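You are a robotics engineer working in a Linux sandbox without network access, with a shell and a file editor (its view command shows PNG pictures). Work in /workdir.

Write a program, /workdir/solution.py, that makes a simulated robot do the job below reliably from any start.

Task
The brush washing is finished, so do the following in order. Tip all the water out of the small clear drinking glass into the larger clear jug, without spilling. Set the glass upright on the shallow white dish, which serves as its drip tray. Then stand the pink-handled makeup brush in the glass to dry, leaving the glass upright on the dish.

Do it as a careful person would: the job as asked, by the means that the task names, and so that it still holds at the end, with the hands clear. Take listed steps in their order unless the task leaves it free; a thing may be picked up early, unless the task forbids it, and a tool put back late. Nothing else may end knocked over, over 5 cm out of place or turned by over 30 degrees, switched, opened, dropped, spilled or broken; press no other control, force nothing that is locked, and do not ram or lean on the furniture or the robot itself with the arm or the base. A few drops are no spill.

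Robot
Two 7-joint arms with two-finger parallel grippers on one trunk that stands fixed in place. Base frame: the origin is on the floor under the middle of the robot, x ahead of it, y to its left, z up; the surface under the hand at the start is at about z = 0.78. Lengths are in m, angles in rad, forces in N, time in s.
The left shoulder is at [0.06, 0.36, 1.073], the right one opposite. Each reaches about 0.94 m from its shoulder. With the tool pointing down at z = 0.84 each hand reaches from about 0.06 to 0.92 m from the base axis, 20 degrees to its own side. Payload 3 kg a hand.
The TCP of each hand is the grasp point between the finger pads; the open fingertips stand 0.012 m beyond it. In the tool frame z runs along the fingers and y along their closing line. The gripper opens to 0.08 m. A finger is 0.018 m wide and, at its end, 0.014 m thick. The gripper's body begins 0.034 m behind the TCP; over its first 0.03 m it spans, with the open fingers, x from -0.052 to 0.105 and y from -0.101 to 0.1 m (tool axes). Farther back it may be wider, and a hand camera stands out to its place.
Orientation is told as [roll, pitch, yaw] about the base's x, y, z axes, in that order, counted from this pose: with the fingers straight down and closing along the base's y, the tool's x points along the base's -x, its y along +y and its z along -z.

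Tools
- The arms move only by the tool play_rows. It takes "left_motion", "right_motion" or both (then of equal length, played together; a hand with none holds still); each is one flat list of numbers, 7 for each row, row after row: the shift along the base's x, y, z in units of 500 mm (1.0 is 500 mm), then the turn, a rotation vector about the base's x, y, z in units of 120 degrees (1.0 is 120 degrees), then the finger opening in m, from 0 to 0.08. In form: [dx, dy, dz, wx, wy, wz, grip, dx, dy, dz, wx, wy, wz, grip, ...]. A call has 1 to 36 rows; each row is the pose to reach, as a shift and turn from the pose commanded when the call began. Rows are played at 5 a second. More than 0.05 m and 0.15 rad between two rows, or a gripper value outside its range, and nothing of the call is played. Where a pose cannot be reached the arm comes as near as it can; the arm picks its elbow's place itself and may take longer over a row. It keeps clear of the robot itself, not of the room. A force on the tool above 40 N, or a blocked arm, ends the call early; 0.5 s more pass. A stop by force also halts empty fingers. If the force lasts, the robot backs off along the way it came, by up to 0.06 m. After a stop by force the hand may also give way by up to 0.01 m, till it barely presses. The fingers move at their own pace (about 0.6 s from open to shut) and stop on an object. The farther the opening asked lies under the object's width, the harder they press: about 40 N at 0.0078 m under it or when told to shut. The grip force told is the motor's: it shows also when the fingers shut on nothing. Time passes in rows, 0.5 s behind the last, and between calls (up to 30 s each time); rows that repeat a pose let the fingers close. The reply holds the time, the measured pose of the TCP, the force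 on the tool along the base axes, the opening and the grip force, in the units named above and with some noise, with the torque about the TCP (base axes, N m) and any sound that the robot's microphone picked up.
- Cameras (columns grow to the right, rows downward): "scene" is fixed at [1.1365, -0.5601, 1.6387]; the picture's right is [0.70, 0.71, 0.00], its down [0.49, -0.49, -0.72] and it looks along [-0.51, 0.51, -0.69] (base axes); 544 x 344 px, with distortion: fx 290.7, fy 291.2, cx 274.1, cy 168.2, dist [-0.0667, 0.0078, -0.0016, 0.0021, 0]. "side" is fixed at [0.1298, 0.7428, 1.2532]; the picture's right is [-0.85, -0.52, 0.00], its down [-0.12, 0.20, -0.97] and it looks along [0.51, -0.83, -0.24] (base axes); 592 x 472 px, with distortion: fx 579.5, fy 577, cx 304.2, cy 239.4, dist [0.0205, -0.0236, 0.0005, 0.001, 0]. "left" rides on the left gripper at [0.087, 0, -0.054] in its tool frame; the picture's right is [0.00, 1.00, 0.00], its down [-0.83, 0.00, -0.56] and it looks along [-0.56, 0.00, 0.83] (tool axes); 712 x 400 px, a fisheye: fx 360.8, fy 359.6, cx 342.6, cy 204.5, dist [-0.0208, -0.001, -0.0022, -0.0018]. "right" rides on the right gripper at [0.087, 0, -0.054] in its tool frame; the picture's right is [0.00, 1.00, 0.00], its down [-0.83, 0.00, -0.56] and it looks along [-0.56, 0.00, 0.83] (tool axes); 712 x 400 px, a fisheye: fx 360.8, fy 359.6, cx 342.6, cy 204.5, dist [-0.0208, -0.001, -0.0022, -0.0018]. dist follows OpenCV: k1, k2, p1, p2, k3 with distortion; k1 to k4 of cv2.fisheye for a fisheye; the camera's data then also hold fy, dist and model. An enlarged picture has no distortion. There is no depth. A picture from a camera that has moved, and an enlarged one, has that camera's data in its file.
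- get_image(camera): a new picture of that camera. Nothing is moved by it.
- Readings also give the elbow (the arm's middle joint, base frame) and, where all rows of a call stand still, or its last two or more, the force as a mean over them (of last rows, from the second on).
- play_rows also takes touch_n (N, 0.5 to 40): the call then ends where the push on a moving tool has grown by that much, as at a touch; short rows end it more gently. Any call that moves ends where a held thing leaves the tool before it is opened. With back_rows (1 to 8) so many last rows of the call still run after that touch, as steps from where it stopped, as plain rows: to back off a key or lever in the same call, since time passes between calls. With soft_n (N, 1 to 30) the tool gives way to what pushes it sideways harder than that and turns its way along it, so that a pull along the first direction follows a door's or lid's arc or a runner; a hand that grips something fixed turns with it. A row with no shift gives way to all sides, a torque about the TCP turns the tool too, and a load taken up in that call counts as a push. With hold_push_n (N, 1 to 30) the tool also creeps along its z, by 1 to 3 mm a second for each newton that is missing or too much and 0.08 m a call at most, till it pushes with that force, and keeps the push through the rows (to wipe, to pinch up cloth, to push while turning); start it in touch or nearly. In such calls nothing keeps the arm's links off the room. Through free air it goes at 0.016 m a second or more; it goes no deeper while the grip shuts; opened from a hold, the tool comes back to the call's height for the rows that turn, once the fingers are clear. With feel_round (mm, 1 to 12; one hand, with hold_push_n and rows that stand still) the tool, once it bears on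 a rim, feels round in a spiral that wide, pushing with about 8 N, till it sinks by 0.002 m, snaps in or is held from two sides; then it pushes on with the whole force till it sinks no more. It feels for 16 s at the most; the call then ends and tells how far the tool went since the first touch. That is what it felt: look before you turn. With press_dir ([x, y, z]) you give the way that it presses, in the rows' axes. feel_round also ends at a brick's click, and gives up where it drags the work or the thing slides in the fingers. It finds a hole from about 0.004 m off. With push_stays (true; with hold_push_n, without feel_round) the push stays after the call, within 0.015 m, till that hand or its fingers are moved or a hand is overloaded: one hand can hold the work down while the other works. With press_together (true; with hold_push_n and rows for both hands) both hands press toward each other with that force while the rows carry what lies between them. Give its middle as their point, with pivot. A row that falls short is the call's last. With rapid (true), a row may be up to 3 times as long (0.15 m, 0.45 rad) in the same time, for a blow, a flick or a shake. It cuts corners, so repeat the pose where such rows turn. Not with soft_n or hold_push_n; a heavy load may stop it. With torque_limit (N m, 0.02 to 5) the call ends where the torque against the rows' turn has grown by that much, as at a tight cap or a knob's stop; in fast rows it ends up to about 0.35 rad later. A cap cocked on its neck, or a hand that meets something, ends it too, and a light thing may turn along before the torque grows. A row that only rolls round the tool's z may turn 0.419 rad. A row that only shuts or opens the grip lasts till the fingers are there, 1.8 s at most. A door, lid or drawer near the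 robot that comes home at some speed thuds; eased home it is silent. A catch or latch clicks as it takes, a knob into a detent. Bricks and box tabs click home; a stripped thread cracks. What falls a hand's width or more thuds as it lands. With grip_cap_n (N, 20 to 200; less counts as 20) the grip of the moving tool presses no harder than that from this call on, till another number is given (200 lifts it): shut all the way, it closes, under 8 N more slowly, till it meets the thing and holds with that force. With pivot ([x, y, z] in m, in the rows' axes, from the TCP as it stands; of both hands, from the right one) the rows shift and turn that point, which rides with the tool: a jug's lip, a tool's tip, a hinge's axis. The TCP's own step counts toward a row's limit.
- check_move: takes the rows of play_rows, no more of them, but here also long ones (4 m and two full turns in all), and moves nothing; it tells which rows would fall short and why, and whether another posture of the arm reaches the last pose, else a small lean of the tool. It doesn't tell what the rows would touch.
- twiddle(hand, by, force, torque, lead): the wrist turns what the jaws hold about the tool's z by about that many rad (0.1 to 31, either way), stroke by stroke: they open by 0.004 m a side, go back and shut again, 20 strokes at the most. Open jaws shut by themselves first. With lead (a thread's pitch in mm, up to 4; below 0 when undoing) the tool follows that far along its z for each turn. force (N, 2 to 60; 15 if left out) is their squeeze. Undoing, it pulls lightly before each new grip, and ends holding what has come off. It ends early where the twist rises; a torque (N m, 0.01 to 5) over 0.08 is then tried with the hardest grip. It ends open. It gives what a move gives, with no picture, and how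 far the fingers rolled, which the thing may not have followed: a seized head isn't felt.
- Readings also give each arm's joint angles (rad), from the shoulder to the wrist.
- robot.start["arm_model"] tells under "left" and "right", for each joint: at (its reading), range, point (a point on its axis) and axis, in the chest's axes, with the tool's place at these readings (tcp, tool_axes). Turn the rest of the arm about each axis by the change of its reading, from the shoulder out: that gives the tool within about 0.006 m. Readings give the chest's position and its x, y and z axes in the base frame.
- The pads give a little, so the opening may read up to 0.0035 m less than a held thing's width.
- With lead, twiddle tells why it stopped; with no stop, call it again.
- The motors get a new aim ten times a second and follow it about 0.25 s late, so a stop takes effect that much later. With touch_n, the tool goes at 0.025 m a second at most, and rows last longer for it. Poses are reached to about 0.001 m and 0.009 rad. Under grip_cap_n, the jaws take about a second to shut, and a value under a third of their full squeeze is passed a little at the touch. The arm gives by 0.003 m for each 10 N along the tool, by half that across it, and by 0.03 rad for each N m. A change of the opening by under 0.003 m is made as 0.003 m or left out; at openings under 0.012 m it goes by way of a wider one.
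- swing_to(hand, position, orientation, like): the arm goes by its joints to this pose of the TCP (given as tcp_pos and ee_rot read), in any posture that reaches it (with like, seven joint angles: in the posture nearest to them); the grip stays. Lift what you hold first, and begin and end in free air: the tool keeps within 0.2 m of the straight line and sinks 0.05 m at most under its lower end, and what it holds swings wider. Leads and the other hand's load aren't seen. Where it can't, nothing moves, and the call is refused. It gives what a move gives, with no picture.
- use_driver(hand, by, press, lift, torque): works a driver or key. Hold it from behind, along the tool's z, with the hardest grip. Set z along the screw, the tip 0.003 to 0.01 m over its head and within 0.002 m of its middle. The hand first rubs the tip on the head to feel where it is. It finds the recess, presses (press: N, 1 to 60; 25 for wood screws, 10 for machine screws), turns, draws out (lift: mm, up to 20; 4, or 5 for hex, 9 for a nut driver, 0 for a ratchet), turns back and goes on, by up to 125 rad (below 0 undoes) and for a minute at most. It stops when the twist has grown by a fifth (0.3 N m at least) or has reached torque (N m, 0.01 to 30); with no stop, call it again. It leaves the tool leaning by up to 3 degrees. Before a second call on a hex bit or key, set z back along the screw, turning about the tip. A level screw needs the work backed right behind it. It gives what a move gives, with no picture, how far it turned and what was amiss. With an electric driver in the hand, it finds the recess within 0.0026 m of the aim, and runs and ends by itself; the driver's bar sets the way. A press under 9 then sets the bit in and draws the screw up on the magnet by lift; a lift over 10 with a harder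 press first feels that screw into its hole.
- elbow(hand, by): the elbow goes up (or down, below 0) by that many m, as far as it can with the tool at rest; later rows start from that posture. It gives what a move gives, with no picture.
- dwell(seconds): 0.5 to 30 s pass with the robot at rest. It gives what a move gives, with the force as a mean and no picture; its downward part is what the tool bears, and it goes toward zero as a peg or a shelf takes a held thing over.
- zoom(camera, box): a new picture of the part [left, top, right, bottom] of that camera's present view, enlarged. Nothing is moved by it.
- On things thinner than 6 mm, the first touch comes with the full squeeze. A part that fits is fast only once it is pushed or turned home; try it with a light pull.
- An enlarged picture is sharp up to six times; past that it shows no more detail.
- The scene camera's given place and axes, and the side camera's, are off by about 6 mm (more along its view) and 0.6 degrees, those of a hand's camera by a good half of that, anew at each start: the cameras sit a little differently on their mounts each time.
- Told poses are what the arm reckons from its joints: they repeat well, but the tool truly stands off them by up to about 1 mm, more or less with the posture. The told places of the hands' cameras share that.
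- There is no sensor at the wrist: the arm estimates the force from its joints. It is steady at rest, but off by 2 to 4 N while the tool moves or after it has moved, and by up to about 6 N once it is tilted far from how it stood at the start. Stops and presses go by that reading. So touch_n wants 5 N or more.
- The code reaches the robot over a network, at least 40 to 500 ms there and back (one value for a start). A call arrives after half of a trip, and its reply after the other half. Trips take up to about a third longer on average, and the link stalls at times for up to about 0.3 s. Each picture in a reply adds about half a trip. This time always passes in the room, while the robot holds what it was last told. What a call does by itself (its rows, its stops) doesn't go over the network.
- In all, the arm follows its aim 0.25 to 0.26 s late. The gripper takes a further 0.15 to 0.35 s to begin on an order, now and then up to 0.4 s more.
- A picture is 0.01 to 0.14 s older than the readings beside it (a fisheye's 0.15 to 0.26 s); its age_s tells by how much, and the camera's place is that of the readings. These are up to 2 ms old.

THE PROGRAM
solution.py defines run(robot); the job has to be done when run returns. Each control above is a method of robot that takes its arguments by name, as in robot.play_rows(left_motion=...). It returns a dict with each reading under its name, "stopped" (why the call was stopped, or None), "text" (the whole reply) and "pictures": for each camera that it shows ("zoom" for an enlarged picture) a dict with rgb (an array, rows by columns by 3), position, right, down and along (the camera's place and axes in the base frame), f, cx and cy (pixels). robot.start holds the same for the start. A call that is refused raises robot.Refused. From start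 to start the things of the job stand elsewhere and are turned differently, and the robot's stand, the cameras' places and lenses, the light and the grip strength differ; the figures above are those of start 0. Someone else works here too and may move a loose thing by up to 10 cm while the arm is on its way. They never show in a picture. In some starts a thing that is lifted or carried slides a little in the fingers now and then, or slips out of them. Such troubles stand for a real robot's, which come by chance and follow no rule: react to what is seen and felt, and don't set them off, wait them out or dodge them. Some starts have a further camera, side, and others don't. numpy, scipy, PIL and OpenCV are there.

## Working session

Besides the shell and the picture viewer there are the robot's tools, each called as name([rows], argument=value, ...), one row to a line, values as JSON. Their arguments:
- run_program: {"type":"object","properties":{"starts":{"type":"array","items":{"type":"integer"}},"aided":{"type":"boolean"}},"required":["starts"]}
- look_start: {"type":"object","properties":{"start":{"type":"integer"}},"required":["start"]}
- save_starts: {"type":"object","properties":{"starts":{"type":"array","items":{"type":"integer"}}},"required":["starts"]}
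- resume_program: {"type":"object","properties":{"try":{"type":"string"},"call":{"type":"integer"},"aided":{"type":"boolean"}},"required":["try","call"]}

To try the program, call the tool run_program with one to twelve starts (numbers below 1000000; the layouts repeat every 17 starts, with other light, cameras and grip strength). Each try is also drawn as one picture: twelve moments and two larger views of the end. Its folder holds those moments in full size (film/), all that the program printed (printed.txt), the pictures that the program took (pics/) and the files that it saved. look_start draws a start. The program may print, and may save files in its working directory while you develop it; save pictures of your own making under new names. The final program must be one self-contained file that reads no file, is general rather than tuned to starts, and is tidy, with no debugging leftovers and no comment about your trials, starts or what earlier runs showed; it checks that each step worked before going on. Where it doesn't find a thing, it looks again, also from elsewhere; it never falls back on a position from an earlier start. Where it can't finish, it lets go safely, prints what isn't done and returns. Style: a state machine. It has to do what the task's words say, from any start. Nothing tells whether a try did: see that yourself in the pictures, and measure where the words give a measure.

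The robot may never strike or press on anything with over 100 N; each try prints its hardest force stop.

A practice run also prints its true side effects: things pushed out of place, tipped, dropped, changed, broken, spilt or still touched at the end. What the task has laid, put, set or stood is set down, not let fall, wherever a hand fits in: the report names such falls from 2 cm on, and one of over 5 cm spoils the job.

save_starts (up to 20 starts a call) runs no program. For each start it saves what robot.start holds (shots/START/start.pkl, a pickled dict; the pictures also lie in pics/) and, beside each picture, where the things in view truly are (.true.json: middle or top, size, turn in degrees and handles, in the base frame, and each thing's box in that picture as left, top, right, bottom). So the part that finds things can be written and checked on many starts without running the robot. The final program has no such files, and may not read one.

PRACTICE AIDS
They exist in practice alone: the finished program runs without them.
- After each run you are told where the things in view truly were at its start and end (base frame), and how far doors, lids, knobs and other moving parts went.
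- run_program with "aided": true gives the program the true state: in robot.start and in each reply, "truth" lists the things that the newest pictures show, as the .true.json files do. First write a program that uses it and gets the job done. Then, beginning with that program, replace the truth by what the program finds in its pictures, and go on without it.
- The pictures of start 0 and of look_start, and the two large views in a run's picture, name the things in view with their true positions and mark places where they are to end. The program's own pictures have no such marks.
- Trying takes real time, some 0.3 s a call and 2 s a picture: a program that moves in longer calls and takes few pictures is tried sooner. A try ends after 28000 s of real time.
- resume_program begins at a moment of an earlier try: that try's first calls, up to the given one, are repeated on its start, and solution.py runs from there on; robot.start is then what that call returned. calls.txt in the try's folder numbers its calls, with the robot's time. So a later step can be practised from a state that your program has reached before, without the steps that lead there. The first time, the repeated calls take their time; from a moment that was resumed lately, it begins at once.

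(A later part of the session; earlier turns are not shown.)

run_program(starts=[349,350,351,352,353,354,355,356])

```text
start 349: the program ran to its end; ended at 152 s after 75 calls; force stops 0; side effects: none; picture: runs/059_start349/film.png
truly, at the start (base frame, m): rinse glass middle [0.518, 0.459, 0.828], turned 106.0 degrees; water jug middle [0.359, 0.127, 0.852], turned -177.0 degrees; trinket dish middle [0.353, -0.261, 0.792], turned 88.0 degrees; makeup brush middle [0.313, -0.427, 0.796], turned -80.0 degrees; polish cap middle [0.58, 0.12, 0.821], turned 90.0 degrees; polish cap middle [0.67, 0.1, 0.821], turned 110.0 degrees; makeup brush middle [0.64, -0.03, 0.796], turned 176.0 degrees; soap pump middle [0.883, -0.055, 0.943], slid to -0.0 (shut 0.0, open 0.013); glass cleaner trigger middle [0.853, 0.47, 1.005], turned to -0.0 degrees (shut 0.0, open 20.0); nail polish middle [0.58, 0.12, 0.805], turned 90.0 degrees; lipstick cap middle [0.59, 0.28, 0.83], turned 90.0 degrees; nail polish middle [0.67, 0.1, 0.805], turned 110.0 degrees
truly, at the end (base frame, m): rinse glass middle [0.353, -0.26, 0.836], turned 135.0 degrees; water jug middle [0.359, 0.127, 0.852], turned -177.0 degrees; trinket dish middle [0.353, -0.26, 0.792], turned 88.0 degrees; makeup brush middle [0.351, -0.247, 0.87], turned 101.0 degrees; polish cap middle [0.58, 0.12, 0.821], turned 90.0 degrees; right table drawer middle [0.469, -0.53, 0.671], slid to 0.0 (shut 0.0, open 0.33)
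truly, parts that move: soap pump slides from 0 (shut) to 13 (open) mm: -0 at the start, -0 to -0 on the way, -0 at the end; glass cleaner trigger turns from 0 (shut) to 20 (open) degrees: -0 at the start, -0 to -0 on the way, -0 at the end; right table drawer slides from 0 (shut) to 330 (open) mm: 0 at the start, 0 to 0 on the way, 0 at the end; left table drawer slides from 0 (shut) to 330 (open) mm: 0 at the start, 0 to 0 on the way, 0 at the end; powder compact lid turns from 0 (shut) to 115 (open) degrees: -0 at the start, -0 to -0 on the way, -0 at the end; middle table drawer slides from 0 (shut) to 330 (open) mm: 0 at the start, 0 to 0 on the way, 0 at the end
Done: the water is in the jug, the glass on the dish and the brush in the glass.

start 350: the program ran to its end; ended at 157 s after 78 calls; force stops 0; side effects: none; picture: runs/059_start350/film.png
truly, at the start (base frame, m): rinse glass middle [0.685, 0.296, 0.828], turned 156.0 degrees; water jug middle [0.638, 0.112, 0.852], turned -89.0 degrees; trinket dish middle [0.611, -0.075, 0.792], turned 117.0 degrees; makeup brush middle [0.567, -0.278, 0.796], turned -69.0 degrees; lipstick cap middle [0.79, 0.28, 0.83], turned 90.0 degrees
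truly, at the end (base frame, m): rinse glass middle [0.612, -0.074, 0.836], turned -144.0 degrees; water jug middle [0.638, 0.112, 0.852], turned -89.0 degrees; trinket dish middle [0.612, -0.075, 0.792], turned 117.0 degrees; makeup brush middle [0.623, -0.068, 0.87], turned 39.0 degrees; polish cap middle [0.78, 0.12, 0.821], turned 90.0 degrees; lipstick cap middle [0.79, 0.28, 0.83], turned 90.0 degrees; nail polish middle [0.78, 0.12, 0.805], turned 90.0 degrees; lipstick cap middle [0.84, 0.2, 0.83], turned 90.0 degrees; lipstick middle [0.79, 0.28, 0.814], turned 90.0 degrees; polish cap middle [0.87, 0.1, 0.821], turned 110.0 degrees; lipstick middle [0.84, 0.2, 0.814], turned 90.0 degrees; right table drawer middle [0.669, -0.53, 0.671], slid to 0.0 (shut 0.0, open 0.33)
truly, parts that move: right table drawer slides from 0 (shut) to 330 (open) mm: 0 at the start, 0 to 0 on the way, 0 at the end; middle table drawer slides from 0 (shut) to 330 (open) mm: 0 at the start, 0 to 0 on the way, 0 at the end; powder compact lid turns from 0 (shut) to 115 (open) degrees: -0 at the start, -0 to -0 on the way, -0 at the end
Done: the water is in the jug, the glass on the dish and the brush in the glass.

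start 351: the program ran to its end; ended at 177 s after 84 calls; force stops 0; side effects: none; picture: runs/059_start351/film.png
truly, at the start (base frame, m): rinse glass middle [0.757, 0.242, 0.828], turned 143.0 degrees; water jug middle [0.643, 0.064, 0.852], turned 176.0 degrees; trinket dish middle [0.614, -0.178, 0.792], turned -31.0 degrees; makeup brush middle [0.683, -0.367, 0.796], turned 80.0 degrees
truly, at the end (base frame, m): rinse glass middle [0.616, -0.177, 0.836], turned 174.0 degrees; water jug middle [0.643, 0.064, 0.852], turned 176.0 degrees; trinket dish middle [0.616, -0.177, 0.792], turned -32.0 degrees; makeup brush middle [0.628, -0.174, 0.87], turned 31.0 degrees; polish cap middle [0.83, 0.12, 0.821], turned 90.0 degrees; nail polish middle [0.83, 0.12, 0.805], turned 90.0 degrees
truly, parts that move: powder compact lid turns from 0 (shut) to 115 (open) degrees: -0 at the start, -0 to -0 on the way, -0 at the end; middle table drawer slides from 0 (shut) to 330 (open) mm: 0 at the start, 0 to 0 on the way, 0 at the end; right table drawer slides from 0 (shut) to 330 (open) mm: 0 at the start, 0 to 0 on the way, 0 at the end
Done: the water is in the jug, the glass on the dish and the brush in the glass.

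start 352: the program ran to its end; ended at 143 s after 74 calls; force stops 0; side effects: none; picture: runs/059_start352/film.png
truly, at the start (base frame, m): rinse glass middle [0.662, 0.286, 0.828], turned 25.0 degrees; water jug middle [0.696, 0.09, 0.852], turned -179.0 degrees; trinket dish middle [0.74, -0.12, 0.792], turned -168.0 degrees; makeup brush middle [0.744, -0.325, 0.796], turned 82.0 degrees
truly, at the end (base frame, m): rinse glass middle [0.74, -0.118, 0.836], turned 72.0 degrees; water jug middle [0.696, 0.09, 0.852], turned -179.0 degrees; trinket dish middle [0.74, -0.118, 0.792], turned -171.0 degrees; makeup brush middle [0.753, -0.114, 0.87], turned 38.0 degrees; polish cap middle [0.93, 0.07, 0.821], turned 90.0 degrees; lipstick cap middle [0.94, 0.23, 0.83], turned 90.0 degrees; nail polish middle [0.93, 0.07, 0.805], turned 90.0 degrees; lipstick cap middle [0.99, 0.15, 0.83], turned 90.0 degrees; lipstick middle [0.94, 0.23, 0.814], turned 90.0 degrees; polish cap middle [1.02, 0.05, 0.821], turned 110.0 degrees; lipstick middle [0.99, 0.15, 0.814], turned 90.0 degrees
truly, parts that move: middle table drawer slides from 0 (shut) to 330 (open) mm: 0 at the start, 0 to 0 on the way, 0 at the end; left table drawer slides from 0 (shut) to 330 (open) mm: 0 at the start, 0 to 0 on the way, 0 at the end; right table drawer slides from 0 (shut) to 330 (open) mm: 0 at the start, 0 to 0 on the way, 0 at the end
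Done: the water is in the jug, the glass on the dish and the brush in the glass.

start 353: the program ran to its end; ended at 171 s after 78 calls; force stops 0; side effects: none; picture: runs/059_start353/film.png
truly, at the start (base frame, m): rinse glass middle [0.741, 0.261, 0.828], turned -5.0 degrees; water jug middle [0.594, 0.079, 0.852], turned -154.0 degrees; trinket dish middle [0.651, -0.114, 0.792], turned 96.0 degrees; makeup brush middle [0.738, -0.273, 0.796], turned 5.0 degrees
truly, at the end (base frame, m): rinse glass middle [0.653, -0.113, 0.836], turned 56.0 degrees; water jug middle [0.594, 0.079, 0.852], turned -154.0 degrees; trinket dish middle [0.653, -0.113, 0.792], turned 96.0 degrees; makeup brush middle [0.66, -0.103, 0.87], turned 56.0 degrees; polish cap middle [0.83, 0.07, 0.821], turned 90.0 degrees; lipstick cap middle [0.84, 0.23, 0.83], turned 90.0 degrees; nail polish middle [0.83, 0.07, 0.805], turned 90.0 degrees; lipstick cap middle [0.89, 0.15, 0.83], turned 90.0 degrees; lipstick middle [0.84, 0.23, 0.814], turned 90.0 degrees; lipstick middle [0.89, 0.15, 0.814], turned 90.0 degrees; polish cap middle [0.92, 0.05, 0.821], turned 110.0 degrees
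truly, parts that move: right table drawer slides from 0 (shut) to 330 (open) mm: 0 at the start, 0 to 0 on the way, 0 at the end; middle table drawer slides from 0 (shut) to 330 (open) mm: 0 at the start, 0 to 0 on the way, 0 at the end; powder compact lid turns from 0 (shut) to 115 (open) degrees: -0 at the start, -0 to -0 on the way, -0 at the end; soap pump slides from 0 (shut) to 13 (open) mm: -0 at the start, -0 to -0 on the way, -0 at the end
Done: the water is in the jug, the glass on the dish and the brush in the glass.

start 354: the program ran to its end; ended at 153 s after 75 calls; force stops 0; side effects: none; picture: runs/059_start354/film.png
truly, at the start (base frame, m): rinse glass middle [0.743, 0.315, 0.828], turned -133.0 degrees; water jug middle [0.74, 0.027, 0.852], turned -166.0 degrees; trinket dish middle [0.628, -0.139, 0.792], turned -24.0 degrees; makeup brush middle [0.807, -0.284, 0.796], turned 30.0 degrees
truly, at the end (base frame, m): rinse glass middle [0.629, -0.138, 0.836], turned -102.0 degrees; water jug middle [0.74, 0.027, 0.852], turned -166.0 degrees; trinket dish middle [0.629, -0.138, 0.792], turned -24.0 degrees; makeup brush middle [0.641, -0.137, 0.87], turned 6.0 degrees; polish cap middle [0.88, 0.07, 0.821], turned 90.0 degrees; nail polish middle [0.88, 0.07, 0.805], turned 90.0 degrees; lipstick cap middle [0.89, 0.23, 0.83], turned 90.0 degrees
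truly, parts that move: left table drawer slides from 0 (shut) to 330 (open) mm: 0 at the start, 0 to 0 on the way, 0 at the end; middle table drawer slides from 0 (shut) to 330 (open) mm: 0 at the start, 0 to 0 on the way, 0 at the end; powder compact lid turns from 0 (shut) to 115 (open) degrees: -0 at the start, -0 to -0 on the way, -0 at the end; soap pump slides from 0 (shut) to 13 (open) mm: -0 at the start, -0 to -0 on the way, -0 at the end; right table drawer slides from 0 (shut) to 330 (open) mm: 0 at the start, 0 to 0 on the way, 0 at the end
Done: the water is in the jug, the glass on the dish and the brush in the glass.

start 355: the program ran to its end; ended at 241 s after 110 calls; force stops 0; side effects: none; picture: runs/059_start355/film.png
truly, at the start (base frame, m): rinse glass middle [0.622, 0.337, 0.828], turned -123.0 degrees; water jug middle [0.571, 0.152, 0.852], turned 41.0 degrees; trinket dish middle [0.574, -0.042, 0.792], turned 77.0 degrees; makeup brush middle [0.612, -0.381, 0.796], turned 6.0 degrees
truly, at the end (base frame, m): rinse glass middle [0.577, -0.041, 0.836], turned -62.0 degrees; water jug middle [0.571, 0.152, 0.852], turned 41.0 degrees; trinket dish middle [0.576, -0.041, 0.792], turned 77.0 degrees; makeup brush middle [0.581, -0.03, 0.871], turned 60.0 degrees; polish cap middle [0.78, 0.12, 0.821], turned 90.0 degrees; lipstick cap middle [0.79, 0.28, 0.83], turned 90.0 degrees; nail polish middle [0.78, 0.12, 0.805], turned 90.0 degrees; lipstick middle [0.79, 0.28, 0.814], turned 90.0 degrees; lipstick cap middle [0.84, 0.2, 0.83], turned 90.0 degrees; lipstick middle [0.84, 0.2, 0.814], turned 90.0 degrees
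truly, parts that move: middle table drawer slides from 0 (shut) to 330 (open) mm: 0 at the start, 0 to 0 on the way, 0 at the end; left table drawer slides from 0 (shut) to 330 (open) mm: 0 at the start, 0 to 0 on the way, 0 at the end; powder compact lid turns from 0 (shut) to 115 (open) degrees: -0 at the start, -0 to -0 on the way, -0 at the end; right table drawer slides from 0 (shut) to 330 (open) mm: 0 at the start, 0 to 0 on the way, 0 at the end
TAKE_GLASS: the glass has slid in the fingers
TAKE_GLASS: the glass has slid in the fingers
Done: the water is in the jug, the glass on the dish and the brush in the glass.

start 356: the program ran to its end; ended at 174 s after 84 calls; force stops 0; side effects: none; picture: runs/059_start356/film.png
truly, at the start (base frame, m): rinse glass middle [0.735, 0.447, 0.828], turned 145.0 degrees; water jug middle [0.725, 0.046, 0.852], turned 66.0 degrees; trinket dish middle [0.646, -0.181, 0.792], turned 103.0 degrees; makeup brush middle [0.676, -0.448, 0.796], turned 75.0 degrees
truly, at the end (base frame, m): rinse glass middle [0.646, -0.179, 0.836], turned 170.0 degrees; water jug middle [0.725, 0.046, 0.852], turned 66.0 degrees; trinket dish middle [0.646, -0.18, 0.792], turned 103.0 degrees; makeup brush middle [0.659, -0.177, 0.87], turned 28.0 degrees; polish cap middle [0.88, 0.07, 0.821], turned 90.0 degrees; nail polish middle [0.88, 0.07, 0.805], turned 90.0 degrees; right table drawer middle [0.769, -0.58, 0.671], slid to 0.0 (shut 0.0, open 0.33)
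truly, parts that move: left table drawer slides from 0 (shut) to 330 (open) mm: 0 at the start, 0 to 0 on the way, 0 at the end; glass cleaner trigger turns from 0 (shut) to 20 (open) degrees: -0 at the start, -0 to -0 on the way, -0 at the end; powder compact lid turns from 0 (shut) to 115 (open) degrees: -0 at the start, -0 to -0 on the way, -0 at the end; middle table drawer slides from 0 (shut) to 330 (open) mm: 0 at the start, 0 to 0 on the way, 0 at the end; right table drawer slides from 0 (shut) to 330 (open) mm: 0 at the start, 0 to 0 on the way, 0 at the end
Done: the water is in the jug, the glass on the dish and the brush in the glass.
```

View /workdir/runs/058_start347/film.png

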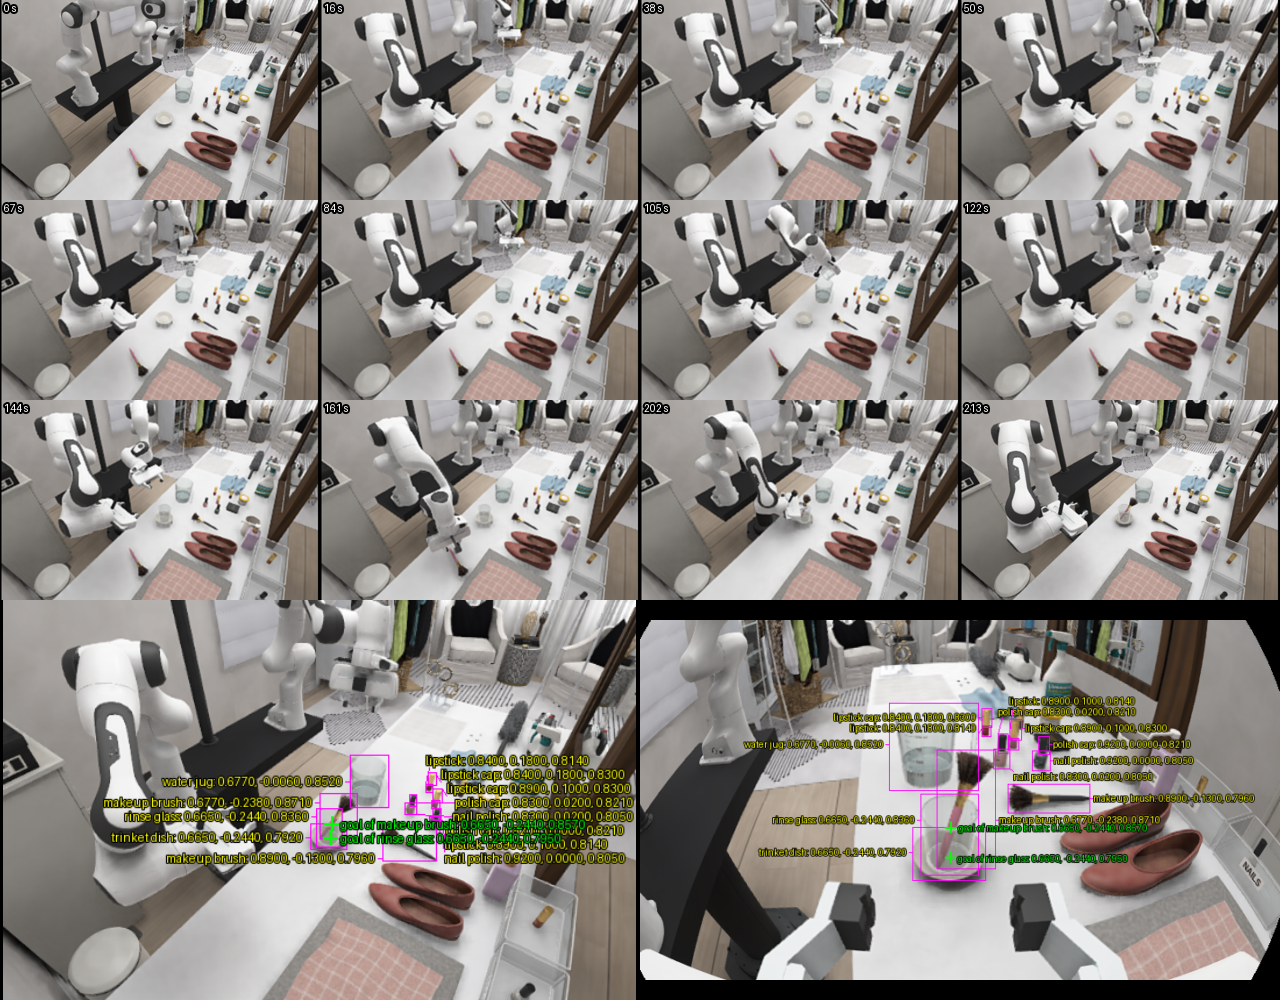

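```bash
cd /workdir && ls runs/059_start355 runs/059_start355/pics | head -60; cat > /tmp/sheet2.py <<'E'
import glob,json,cv2,numpy as np,sys
ims=[]
for d in sorted(sum((glob.glob('/workdir/runs/'+p) for p in sys.argv[1:]),[])):
    f=sorted(glob.glob(d+'/pics/*.png'))[-1]; im=cv2.imread(f)
    c=cv2.resize(im[95:295,263:423],(280,350),interpolation=cv2.INTER_CUBIC)
    cv2.putText(c,d.split('start')[-1],(4,20),0,.7,(0,0,255),2); ims.append(c)
while len(ims)%6: ims.append(ims[0]*0)
cv2.imwrite('/tmp/a.png',np.vstack([np.hstack(ims[i:i+6]) for i in range(0,len(ims),6)]))
E
python /tmp/sheet2.py '058_*' '059_*'
```

```text
runs/059_start355:
calls.txt
film
film.png
pics
printed.txt
solution.py

runs/059_start355/pics:
000_left.json
000_left.png
000_right.json
000_right.png
000_scene.json
000_scene.png
000_side.json
000_side.png
002_left.json
002_left.png
005_right.json
005_right.png
011_left.json
011_left.png
013_left.json
013_left.png
016_left.json
016_left.png
018_left.json
018_left.png
023_left.json
023_left.png
036_left.json
036_left.png
039_left.json
039_left.png
041_left.json
041_left.png
044_left.json
044_left.png
048_left.json
048_left.png
061_left.json
061_left.png
064_left.json
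064_left.png
066_left.json
066_left.png
069_left.json
069_left.png
073_left.json
073_left.png
076_left.json
076_left.png
078_left.json
078_left.png
086_left.json
086_left.png
089_right.json
089_right.png
093_left.json
```

View /tmp/a.png

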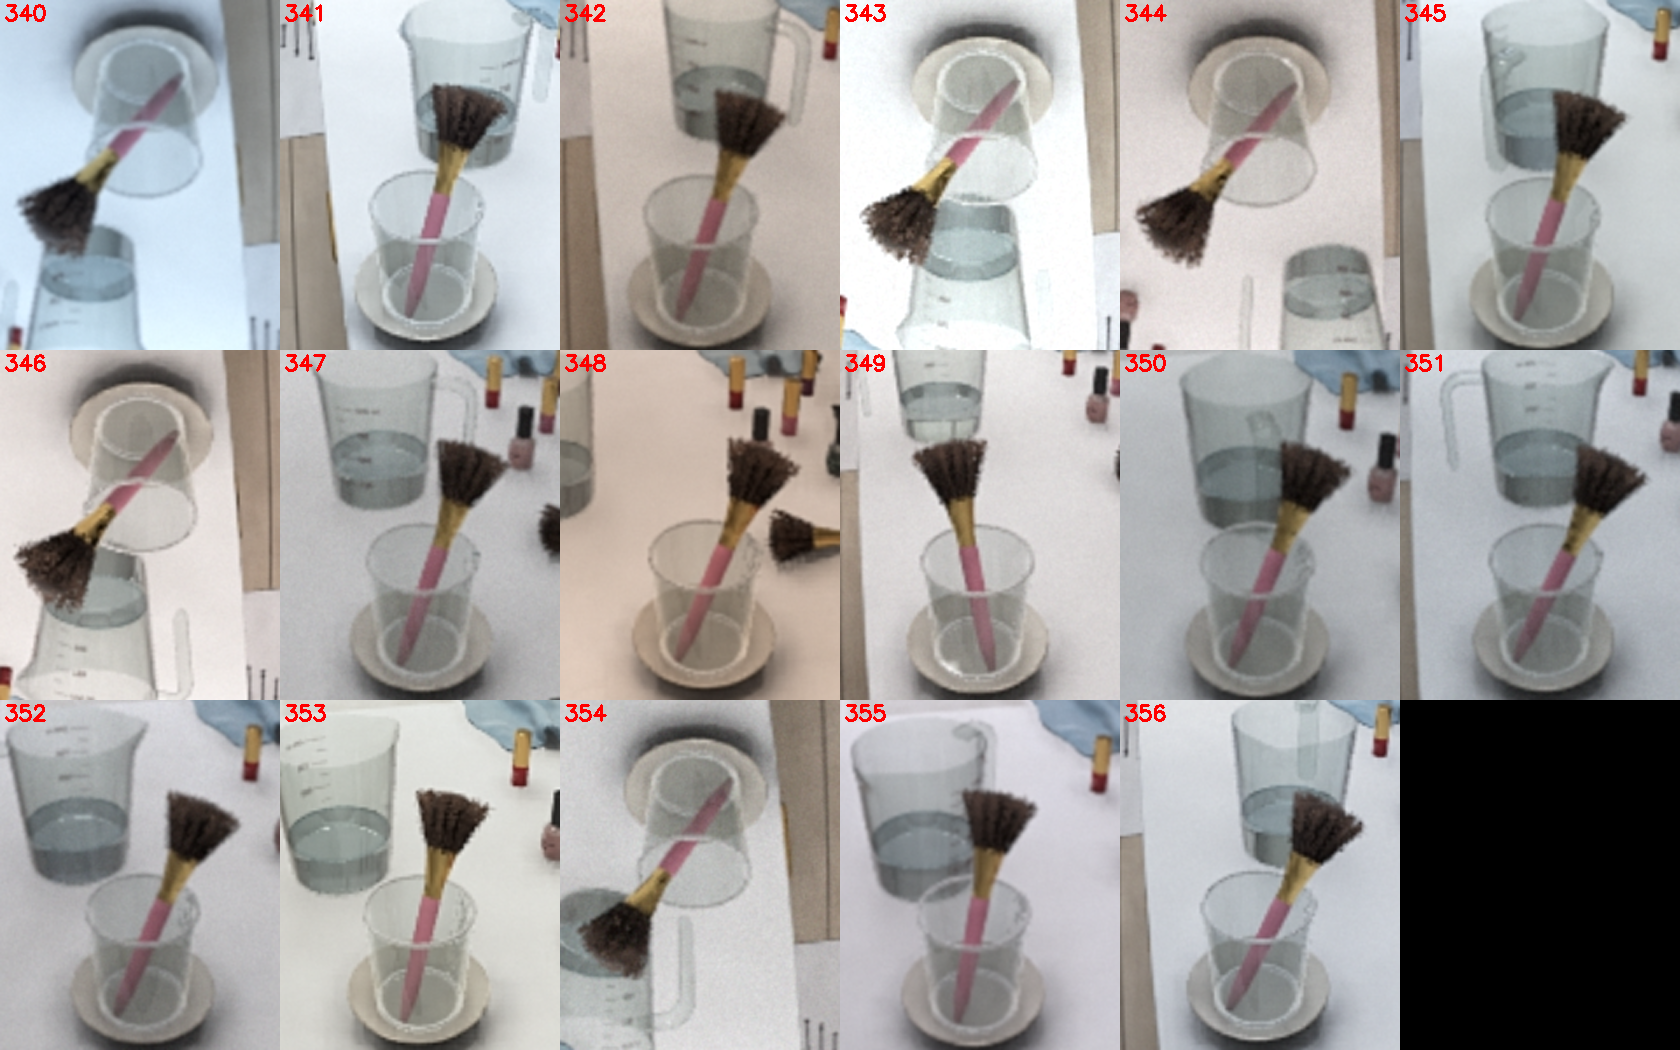

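run_program(starts=[7001,18234,45077,90412,123457,250019,333338,471106,600013,742881,865432,999331])

```text
start 7001: the program ran to its end; ended at 156 s after 76 calls; force stops 0; side effects: none; picture: runs/060_start7001/film.png
truly, at the start (base frame, m): rinse glass middle [0.743, 0.315, 0.828], turned -133.0 degrees; water jug middle [0.74, 0.027, 0.852], turned -166.0 degrees; trinket dish middle [0.628, -0.139, 0.792], turned -24.0 degrees; makeup brush middle [0.807, -0.284, 0.796], turned 30.0 degrees
truly, at the end (base frame, m): rinse glass middle [0.63, -0.139, 0.836], turned -115.0 degrees; water jug middle [0.74, 0.027, 0.852], turned -166.0 degrees; trinket dish middle [0.629, -0.139, 0.792], turned -24.0 degrees; makeup brush middle [0.643, -0.143, 0.871], turned 2.0 degrees; polish cap middle [0.88, 0.07, 0.821], turned 90.0 degrees; nail polish middle [0.88, 0.07, 0.805], turned 90.0 degrees; lipstick cap middle [0.89, 0.23, 0.83], turned 90.0 degrees
truly, parts that move: left table drawer slides from 0 (shut) to 330 (open) mm: 0 at the start, 0 to 0 on the way, 0 at the end; middle table drawer slides from 0 (shut) to 330 (open) mm: 0 at the start, 0 to 0 on the way, 0 at the end; powder compact lid turns from 0 (shut) to 115 (open) degrees: -0 at the start, -0 to -0 on the way, -0 at the end; soap pump slides from 0 (shut) to 13 (open) mm: -0 at the start, -0 to -0 on the way, -0 at the end; right table drawer slides from 0 (shut) to 330 (open) mm: 0 at the start, 0 to 0 on the way, 0 at the end
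Done: the water is in the jug, the glass on the dish and the brush in the glass.

start 18234: the program ran to its end; ended at 157 s after 77 calls; force stops 0; side effects: none; picture: runs/060_start18234/film.png
truly, at the start (base frame, m): rinse glass middle [0.685, 0.296, 0.828], turned 156.0 degrees; water jug middle [0.638, 0.111, 0.852], turned -89.0 degrees; trinket dish middle [0.611, -0.075, 0.792], turned 117.0 degrees; makeup brush middle [0.567, -0.278, 0.796], turned -69.0 degrees
truly, at the end (base frame, m): rinse glass middle [0.61, -0.072, 0.836], turned -155.0 degrees; water jug middle [0.638, 0.111, 0.852], turned -89.0 degrees; trinket dish middle [0.61, -0.072, 0.792], turned 113.0 degrees; makeup brush middle [0.611, -0.058, 0.87], turned 60.0 degrees; polish cap middle [0.78, 0.12, 0.821], turned 90.0 degrees; lipstick cap middle [0.79, 0.28, 0.83], turned 90.0 degrees; nail polish middle [0.78, 0.12, 0.805], turned 90.0 degrees; lipstick cap middle [0.84, 0.2, 0.83], turned 90.0 degrees; lipstick middle [0.79, 0.28, 0.814], turned 90.0 degrees; polish cap middle [0.87, 0.1, 0.821], turned 110.0 degrees; lipstick middle [0.84, 0.2, 0.814], turned 90.0 degrees; right table drawer middle [0.669, -0.53, 0.671], slid to 0.0 (shut 0.0, open 0.33)
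truly, parts that move: right table drawer slides from 0 (shut) to 330 (open) mm: 0 at the start, 0 to 0 on the way, 0 at the end; middle table drawer slides from 0 (shut) to 330 (open) mm: 0 at the start, 0 to 0 on the way, 0 at the end; powder compact lid turns from 0 (shut) to 115 (open) degrees: -0 at the start, -0 to -0 on the way, -0 at the end
Done: the water is in the jug, the glass on the dish and the brush in the glass.

start 45077: the program ran to its end; ended at 168 s after 80 calls; force stops 0; side effects: none; picture: runs/060_start45077/film.png
truly, at the start (base frame, m): rinse glass middle [0.685, 0.296, 0.828], turned 156.0 degrees; water jug middle [0.638, 0.111, 0.852], turned -89.0 degrees; trinket dish middle [0.611, -0.075, 0.792], turned 117.0 degrees; makeup brush middle [0.567, -0.278, 0.796], turned -69.0 degrees
truly, at the end (base frame, m): rinse glass middle [0.614, -0.075, 0.836], turned -136.0 degrees; water jug middle [0.638, 0.111, 0.852], turned -89.0 degrees; trinket dish middle [0.613, -0.075, 0.792], turned 118.0 degrees; makeup brush middle [0.622, -0.067, 0.87], turned 44.0 degrees; polish cap middle [0.78, 0.12, 0.821], turned 90.0 degrees; lipstick cap middle [0.79, 0.28, 0.83], turned 90.0 degrees; nail polish middle [0.78, 0.12, 0.805], turned 90.0 degrees; lipstick cap middle [0.84, 0.2, 0.83], turned 90.0 degrees; lipstick middle [0.79, 0.28, 0.814], turned 90.0 degrees; polish cap middle [0.87, 0.1, 0.821], turned 110.0 degrees; lipstick middle [0.84, 0.2, 0.814], turned 90.0 degrees; right table drawer middle [0.669, -0.53, 0.671], slid to 0.0 (shut 0.0, open 0.33); nail polish middle [0.87, 0.1, 0.805], turned 110.0 degrees
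truly, parts that move: right table drawer slides from 0 (shut) to 330 (open) mm: 0 at the start, 0 to 0 on the way, 0 at the end; middle table drawer slides from 0 (shut) to 330 (open) mm: 0 at the start, 0 to 0 on the way, 0 at the end; powder compact lid turns from 0 (shut) to 115 (open) degrees: -0 at the start, -0 to -0 on the way, -0 at the end
Done: the water is in the jug, the glass on the dish and the brush in the glass.

start 90412: the program ran to its end; ended at 145 s after 73 calls; force stops 0; side effects: none; picture: runs/060_start90412/film.png
truly, at the start (base frame, m): rinse glass middle [0.681, 0.251, 0.828], turned -141.0 degrees; water jug middle [0.699, 0.022, 0.852], turned 146.0 degrees; trinket dish middle [0.633, -0.175, 0.792], turned -31.0 degrees; makeup brush middle [0.632, -0.35, 0.796], turned -83.0 degrees
truly, at the end (base frame, m): rinse glass middle [0.635, -0.175, 0.836], turned -111.0 degrees; water jug middle [0.699, 0.022, 0.852], turned 146.0 degrees; trinket dish middle [0.634, -0.175, 0.792], turned -30.0 degrees; makeup brush middle [0.647, -0.17, 0.87], turned 36.0 degrees; polish cap middle [0.88, 0.07, 0.821], turned 90.0 degrees; nail polish middle [0.88, 0.07, 0.805], turned 90.0 degrees
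truly, parts that move: middle table drawer slides from 0 (shut) to 330 (open) mm: 0 at the start, 0 to 0 on the way, 0 at the end; powder compact lid turns from 0 (shut) to 115 (open) degrees: -0 at the start, -0 to -0 on the way, -0 at the end; right table drawer slides from 0 (shut) to 330 (open) mm: 0 at the start, 0 to 0 on the way, 0 at the end
Done: the water is in the jug, the glass on the dish and the brush in the glass.

start 123457: the program ran to its end; ended at 157 s after 79 calls; force stops 0; side effects: none; picture: runs/060_start123457/film.png
truly, at the start (base frame, m): rinse glass middle [0.651, 0.284, 0.828], turned -88.0 degrees; water jug middle [0.631, 0.095, 0.852], turned 137.0 degrees; trinket dish middle [0.592, -0.11, 0.792], turned -153.0 degrees; makeup brush middle [0.62, -0.355, 0.796], turned 16.0 degrees
truly, at the end (base frame, m): rinse glass middle [0.594, -0.11, 0.836], turned -35.0 degrees; water jug middle [0.631, 0.095, 0.852], turned 137.0 degrees; trinket dish middle [0.593, -0.109, 0.792], turned -154.0 degrees; makeup brush middle [0.606, -0.114, 0.87], turned 2.0 degrees; polish cap middle [0.83, 0.07, 0.821], turned 90.0 degrees; lipstick cap middle [0.84, 0.23, 0.83], turned 90.0 degrees; nail polish middle [0.83, 0.07, 0.805], turned 90.0 degrees; lipstick middle [0.84, 0.23, 0.814], turned 90.0 degrees; lipstick cap middle [0.89, 0.15, 0.83], turned 90.0 degrees
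truly, parts that move: middle table drawer slides from 0 (shut) to 330 (open) mm: 0 at the start, 0 to 0 on the way, 0 at the end; left table drawer slides from 0 (shut) to 330 (open) mm: 0 at the start, 0 to 0 on the way, 0 at the end; powder compact lid turns from 0 (shut) to 115 (open) degrees: -0 at the start, -0 to -0 on the way, -0 at the end; right table drawer slides from 0 (shut) to 330 (open) mm: 0 at the start, 0 to 0 on the way, 0 at the end
Done: the water is in the jug, the glass on the dish and the brush in the glass.

start 250019: the program ran to its end; ended at 162 s after 71 calls; force stops 0; side effects: none; picture: runs/060_start250019/film.png
truly, at the start (base frame, m): rinse glass middle [0.704, 0.265, 0.828], turned 93.0 degrees; water jug middle [0.696, 0.081, 0.852], turned 10.0 degrees; trinket dish middle [0.578, -0.171, 0.792], turned 33.0 degrees; makeup brush middle [0.692, -0.426, 0.796], turned -162.0 degrees
truly, at the end (base frame, m): rinse glass middle [0.579, -0.17, 0.836], turned 136.0 degrees; water jug middle [0.696, 0.081, 0.852], turned 10.0 degrees; trinket dish middle [0.579, -0.17, 0.792], turned 33.0 degrees; makeup brush middle [0.591, -0.176, 0.87], turned -5.0 degrees; polish cap middle [0.83, 0.12, 0.821], turned 90.0 degrees; nail polish middle [0.83, 0.12, 0.805], turned 90.0 degrees
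truly, parts that move: middle table drawer slides from 0 (shut) to 330 (open) mm: 0 at the start, 0 to 0 on the way, 0 at the end; powder compact lid turns from 0 (shut) to 115 (open) degrees: -0 at the start, -0 to -0 on the way, -0 at the end; right table drawer slides from 0 (shut) to 330 (open) mm: 0 at the start, 0 to 0 on the way, 0 at the end; iron heat dial turns from 0 (shut) to 270 (open) degrees: 0 at the start, 0 to 0 on the way, 0 at the end
Done: the water is in the jug, the glass on the dish and the brush in the glass.

start 333338: the program ran to its end; ended at 139 s after 74 calls; force stops 0; side effects: none; picture: runs/060_start333338/film.png
truly, at the start (base frame, m): rinse glass middle [0.564, 0.358, 0.828], turned -140.0 degrees; water jug middle [0.667, 0.08, 0.852], turned -46.0 degrees; trinket dish middle [0.586, -0.179, 0.792], turned -53.0 degrees; makeup brush middle [0.755, -0.307, 0.796], turned 89.0 degrees
truly, at the end (base frame, m): rinse glass middle [0.587, -0.177, 0.836], turned -100.0 degrees; water jug middle [0.667, 0.08, 0.852], turned -46.0 degrees; trinket dish middle [0.587, -0.178, 0.792], turned -53.0 degrees; makeup brush middle [0.597, -0.169, 0.87], turned 44.0 degrees; polish cap middle [0.83, 0.07, 0.821], turned 90.0 degrees; nail polish middle [0.83, 0.07, 0.805], turned 90.0 degrees
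truly, parts that move: left table drawer slides from 0 (shut) to 330 (open) mm: 0 at the start, 0 to 0 on the way, 0 at the end; middle table drawer slides from 0 (shut) to 330 (open) mm: 0 at the start, 0 to 0 on the way, 0 at the end; powder compact lid turns from 0 (shut) to 115 (open) degrees: -0 at the start, -0 to -0 on the way, -0 at the end; soap pump slides from 0 (shut) to 13 (open) mm: -0 at the start, -0 to -0 on the way, -0 at the end; right table drawer slides from 0 (shut) to 330 (open) mm: 0 at the start, 0 to 0 on the way, 0 at the end
Done: the water is in the jug, the glass on the dish and the brush in the glass.

start 471106: the program ran to its end; ended at 140 s after 74 calls; force stops 0; side effects: none; picture: runs/060_start471106/film.png
truly, at the start (base frame, m): rinse glass middle [0.564, 0.358, 0.828], turned -140.0 degrees; water jug middle [0.667, 0.08, 0.852], turned -46.0 degrees; trinket dish middle [0.586, -0.179, 0.792], turned -53.0 degrees; makeup brush middle [0.755, -0.307, 0.796], turned 89.0 degrees
truly, at the end (base frame, m): rinse glass middle [0.587, -0.178, 0.836], turned -100.0 degrees; water jug middle [0.667, 0.08, 0.852], turned -46.0 degrees; trinket dish middle [0.586, -0.179, 0.792], turned -53.0 degrees; makeup brush middle [0.596, -0.17, 0.87], turned 51.0 degrees; polish cap middle [0.83, 0.07, 0.821], turned 90.0 degrees; nail polish middle [0.83, 0.07, 0.805], turned 90.0 degrees
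truly, parts that move: left table drawer slides from 0 (shut) to 330 (open) mm: 0 at the start, 0 to 0 on the way, 0 at the end; middle table drawer slides from 0 (shut) to 330 (open) mm: 0 at the start, 0 to 0 on the way, 0 at the end; powder compact lid turns from 0 (shut) to 115 (open) degrees: -0 at the start, -0 to -0 on the way, -0 at the end; soap pump slides from 0 (shut) to 13 (open) mm: -0 at the start, -0 to -0 on the way, -0 at the end; right table drawer slides from 0 (shut) to 330 (open) mm: 0 at the start, 0 to 0 on the way, 0 at the end
Done: the water is in the jug, the glass on the dish and the brush in the glass.

start 600013: the program ran to its end; ended at 144 s after 72 calls; force stops 0; side effects: none; picture: runs/060_start600013/film.png
truly, at the start (base frame, m): rinse glass middle [0.622, 0.337, 0.828], turned -123.0 degrees; water jug middle [0.571, 0.152, 0.852], turned 41.0 degrees; trinket dish middle [0.574, -0.042, 0.792], turned 77.0 degrees; makeup brush middle [0.612, -0.381, 0.796], turned 6.0 degrees
truly, at the end (base frame, m): rinse glass middle [0.575, -0.042, 0.836], turned -74.0 degrees; water jug middle [0.571, 0.152, 0.852], turned 41.0 degrees; trinket dish middle [0.575, -0.042, 0.792], turned 77.0 degrees; makeup brush middle [0.577, -0.029, 0.871], turned 62.0 degrees; polish cap middle [0.78, 0.12, 0.821], turned 90.0 degrees; lipstick cap middle [0.79, 0.28, 0.83], turned 90.0 degrees; nail polish middle [0.78, 0.12, 0.805], turned 90.0 degrees; lipstick middle [0.79, 0.28, 0.814], turned 90.0 degrees; lipstick cap middle [0.84, 0.2, 0.83], turned 90.0 degrees; lipstick middle [0.84, 0.2, 0.814], turned 90.0 degrees
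truly, parts that move: middle table drawer slides from 0 (shut) to 330 (open) mm: 0 at the start, 0 to 0 on the way, 0 at the end; left table drawer slides from 0 (shut) to 330 (open) mm: 0 at the start, 0 to 0 on the way, 0 at the end; powder compact lid turns from 0 (shut) to 115 (open) degrees: -0 at the start, -0 to -0 on the way, -0 at the end; right table drawer slides from 0 (shut) to 330 (open) mm: 0 at the start, 0 to 0 on the way, 0 at the end
Done: the water is in the jug, the glass on the dish and the brush in the glass.

start 742881: the program ran to its end; ended at 176 s after 72 calls; force stops 0; side effects: none; picture: runs/060_start742881/film.png
truly, at the start (base frame, m): rinse glass middle [0.622, 0.337, 0.828], turned -123.0 degrees; water jug middle [0.571, 0.152, 0.852], turned 41.0 degrees; trinket dish middle [0.574, -0.042, 0.792], turned 77.0 degrees; makeup brush middle [0.612, -0.381, 0.796], turned 6.0 degrees
truly, at the end (base frame, m): rinse glass middle [0.576, -0.041, 0.836], turned -62.0 degrees; water jug middle [0.571, 0.152, 0.852], turned 41.0 degrees; trinket dish middle [0.576, -0.042, 0.792], turned 78.0 degrees; makeup brush middle [0.584, -0.032, 0.871], turned 61.0 degrees; polish cap middle [0.78, 0.12, 0.821], turned 90.0 degrees; lipstick cap middle [0.79, 0.28, 0.83], turned 90.0 degrees; nail polish middle [0.78, 0.12, 0.805], turned 90.0 degrees; lipstick middle [0.79, 0.28, 0.814], turned 90.0 degrees; lipstick cap middle [0.84, 0.2, 0.83], turned 90.0 degrees; lipstick middle [0.84, 0.2, 0.814], turned 90.0 degrees
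truly, parts that move: middle table drawer slides from 0 (shut) to 330 (open) mm: 0 at the start, 0 to 0 on the way, 0 at the end; left table drawer slides from 0 (shut) to 330 (open) mm: 0 at the start, 0 to 0 on the way, 0 at the end; powder compact lid turns from 0 (shut) to 115 (open) degrees: -0 at the start, -0 to -0 on the way, -0 at the end; right table drawer slides from 0 (shut) to 330 (open) mm: 0 at the start, 0 to 0 on the way, 0 at the end
Done: the water is in the jug, the glass on the dish and the brush in the glass.

start 865432: the program ran to its end; ended at 172 s after 79 calls; force stops 0; side effects: none; picture: runs/060_start865432/film.png
truly, at the start (base frame, m): rinse glass middle [0.741, 0.261, 0.828], turned -5.0 degrees; water jug middle [0.594, 0.079, 0.852], turned -154.0 degrees; trinket dish middle [0.651, -0.114, 0.792], turned 96.0 degrees; makeup brush middle [0.738, -0.273, 0.796], turned 5.0 degrees
truly, at the end (base frame, m): rinse glass middle [0.652, -0.114, 0.836], turned 55.0 degrees; water jug middle [0.594, 0.079, 0.852], turned -154.0 degrees; trinket dish middle [0.651, -0.114, 0.792], turned 96.0 degrees; makeup brush middle [0.659, -0.103, 0.871], turned 60.0 degrees; polish cap middle [0.83, 0.07, 0.821], turned 90.0 degrees; lipstick cap middle [0.84, 0.23, 0.83], turned 90.0 degrees; nail polish middle [0.83, 0.07, 0.805], turned 90.0 degrees; lipstick cap middle [0.89, 0.15, 0.83], turned 90.0 degrees; lipstick middle [0.84, 0.23, 0.814], turned 90.0 degrees; lipstick middle [0.89, 0.15, 0.814], turned 90.0 degrees; polish cap middle [0.92, 0.05, 0.821], turned 110.0 degrees
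truly, parts that move: right table drawer slides from 0 (shut) to 330 (open) mm: 0 at the start, 0 to 0 on the way, 0 at the end; middle table drawer slides from 0 (shut) to 330 (open) mm: 0 at the start, 0 to 0 on the way, 0 at the end; powder compact lid turns from 0 (shut) to 115 (open) degrees: -0 at the start, -0 to -0 on the way, -0 at the end; soap pump slides from 0 (shut) to 13 (open) mm: -0 at the start, -0 to -0 on the way, -0 at the end
Done: the water is in the jug, the glass on the dish and the brush in the glass.

start 999331: the program ran to its end; ended at 144 s after 71 calls; force stops 0; side effects: none; picture: runs/060_start999331/film.png
truly, at the start (base frame, m): rinse glass middle [0.651, 0.284, 0.828], turned -88.0 degrees; water jug middle [0.631, 0.095, 0.852], turned 137.0 degrees; trinket dish middle [0.592, -0.11, 0.792], turned -153.0 degrees; makeup brush middle [0.62, -0.355, 0.796], turned 16.0 degrees
truly, at the end (base frame, m): rinse glass middle [0.591, -0.11, 0.836], turned -45.0 degrees; water jug middle [0.631, 0.095, 0.852], turned 137.0 degrees; trinket dish middle [0.592, -0.11, 0.792], turned -153.0 degrees; makeup brush middle [0.603, -0.107, 0.871], turned 3.0 degrees; polish cap middle [0.83, 0.07, 0.821], turned 90.0 degrees; lipstick cap middle [0.84, 0.23, 0.83], turned 90.0 degrees; nail polish middle [0.83, 0.07, 0.805], turned 90.0 degrees; lipstick middle [0.84, 0.23, 0.814], turned 90.0 degrees
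truly, parts that move: middle table drawer slides from 0 (shut) to 330 (open) mm: 0 at the start, 0 to 0 on the way, 0 at the end; left table drawer slides from 0 (shut) to 330 (open) mm: 0 at the start, 0 to 0 on the way, 0 at the end; powder compact lid turns from 0 (shut) to 115 (open) degrees: -0 at the start, -0 to -0 on the way, -0 at the end
Done: the water is in the jug, the glass on the dish and the brush in the glass.
```

```bash
cd /workdir && python /tmp/sheet2.py '060_*' && md5sum solution.py runs/060_start7001/solution.py runs/058_start340/solution.py && grep -n "DEV\|pickle\|truth\|open(" solution.py; grep -l "slid\|lost" runs/05[89]_*/printed.txt runs/060_*/printed.txt; grep -n "#" solution.py | grep -v "# ---" | cut -c1-150
```

```text
0e619ac5607ca7af6f1f56b0d99df1b5  solution.py
0e619ac5607ca7af6f1f56b0d99df1b5  runs/060_start7001/solution.py
0e619ac5607ca7af6f1f56b0d99df1b5  runs/058_start340/solution.py
runs/058_start347/printed.txt
runs/059_start355/printed.txt
21:# Sizes of the things
31:# Geometry. A pose is a pair: position and rotation matrix (the tool's axes as columns).
126:# The glass is held against the palm, as low as the gripper's body allows: its wall widens above the pads.
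131:# Pictures
134:# Edges of a finger pad with the gripper open: pairs of ends, in the tool frame.
285:# Finding things
288:LEAST_CLARITY = 0.8  # of a thing whose place isn't known
289:FARTHEST = 0.86  # what stands farther ahead is out of the arms' working reach
488:        # One picture hardly tells depth, so of like fits the one nearest to the known hold wins.
505:        # The bristles hide the handle from a camera that the brush leans toward.
512:# Arm model and planning
515:# Balls (x, y, z, radius in the tool frame) that cover gripper, camera and wrist.
523:HEEL = np.array([-0.052, 0.0, -0.044])  # front corner of the gripper's body, opposite the camera
525:LEAST_ROOM = -0.02  # the balls and the obstacles are drawn generously
541:        side = -self.axes[5] * np.sign(self.shoulder[1])  # the forearms curve round the inside of the wrists
632:        # The heights of the clutter are guessed, so it weighs against a way but never rules it out.
703:# Moving and sensing
707:GENTLE = 0.018  # length of a row with water in the glass
760:            self.scene.forget(target)  # it may have been mistaken, so it is looked for anew
861:# What is known of the table
865:MOVED = 0.02  # a thing that is seen so far from its place calls for a new plan
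866:CENTRED = 0.016  # so near to the middle of the dish, the glass stands on its floor
995:# The job
1000:BRUSH_GRIP, BRUSH_OPENING = 0.114, 0.048  # the grip is on the ferrule, so far from the handle's tip
1001:CAMERA_PLACE, CAMERA_SLANT = np.array([0.087, 0.0, -0.054]), rad(34)  # in the tool frame
1003:MOST_SETBACKS = 5  # in any one state
1154:            # The grip has to leave the wrist a way to pour, too.
1166:        # From so low, the picture tells only how far to the side the glass is.
1187:        # Into a far jug the glass is tipped partly sideways, which keeps the wrist within reach.
1239:        # A tint that outlasts a second tipping is that of the glass itself.
1336:            # The handle goes in short of the middle, so that the heel passes outside the glass.
1347:        for _ in range(2):  # on arrival, and again with the handle's tip over the glass
```

View /tmp/a.png

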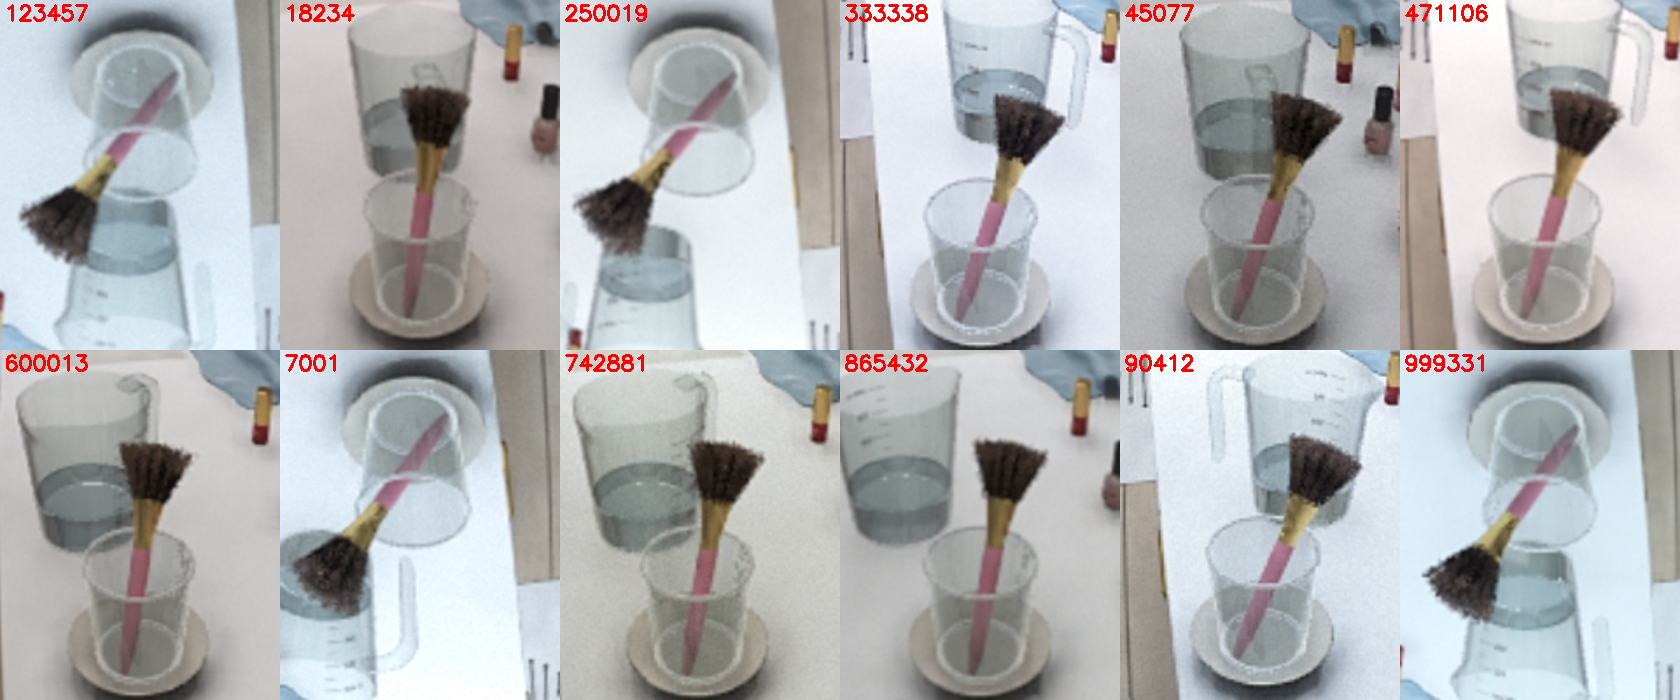

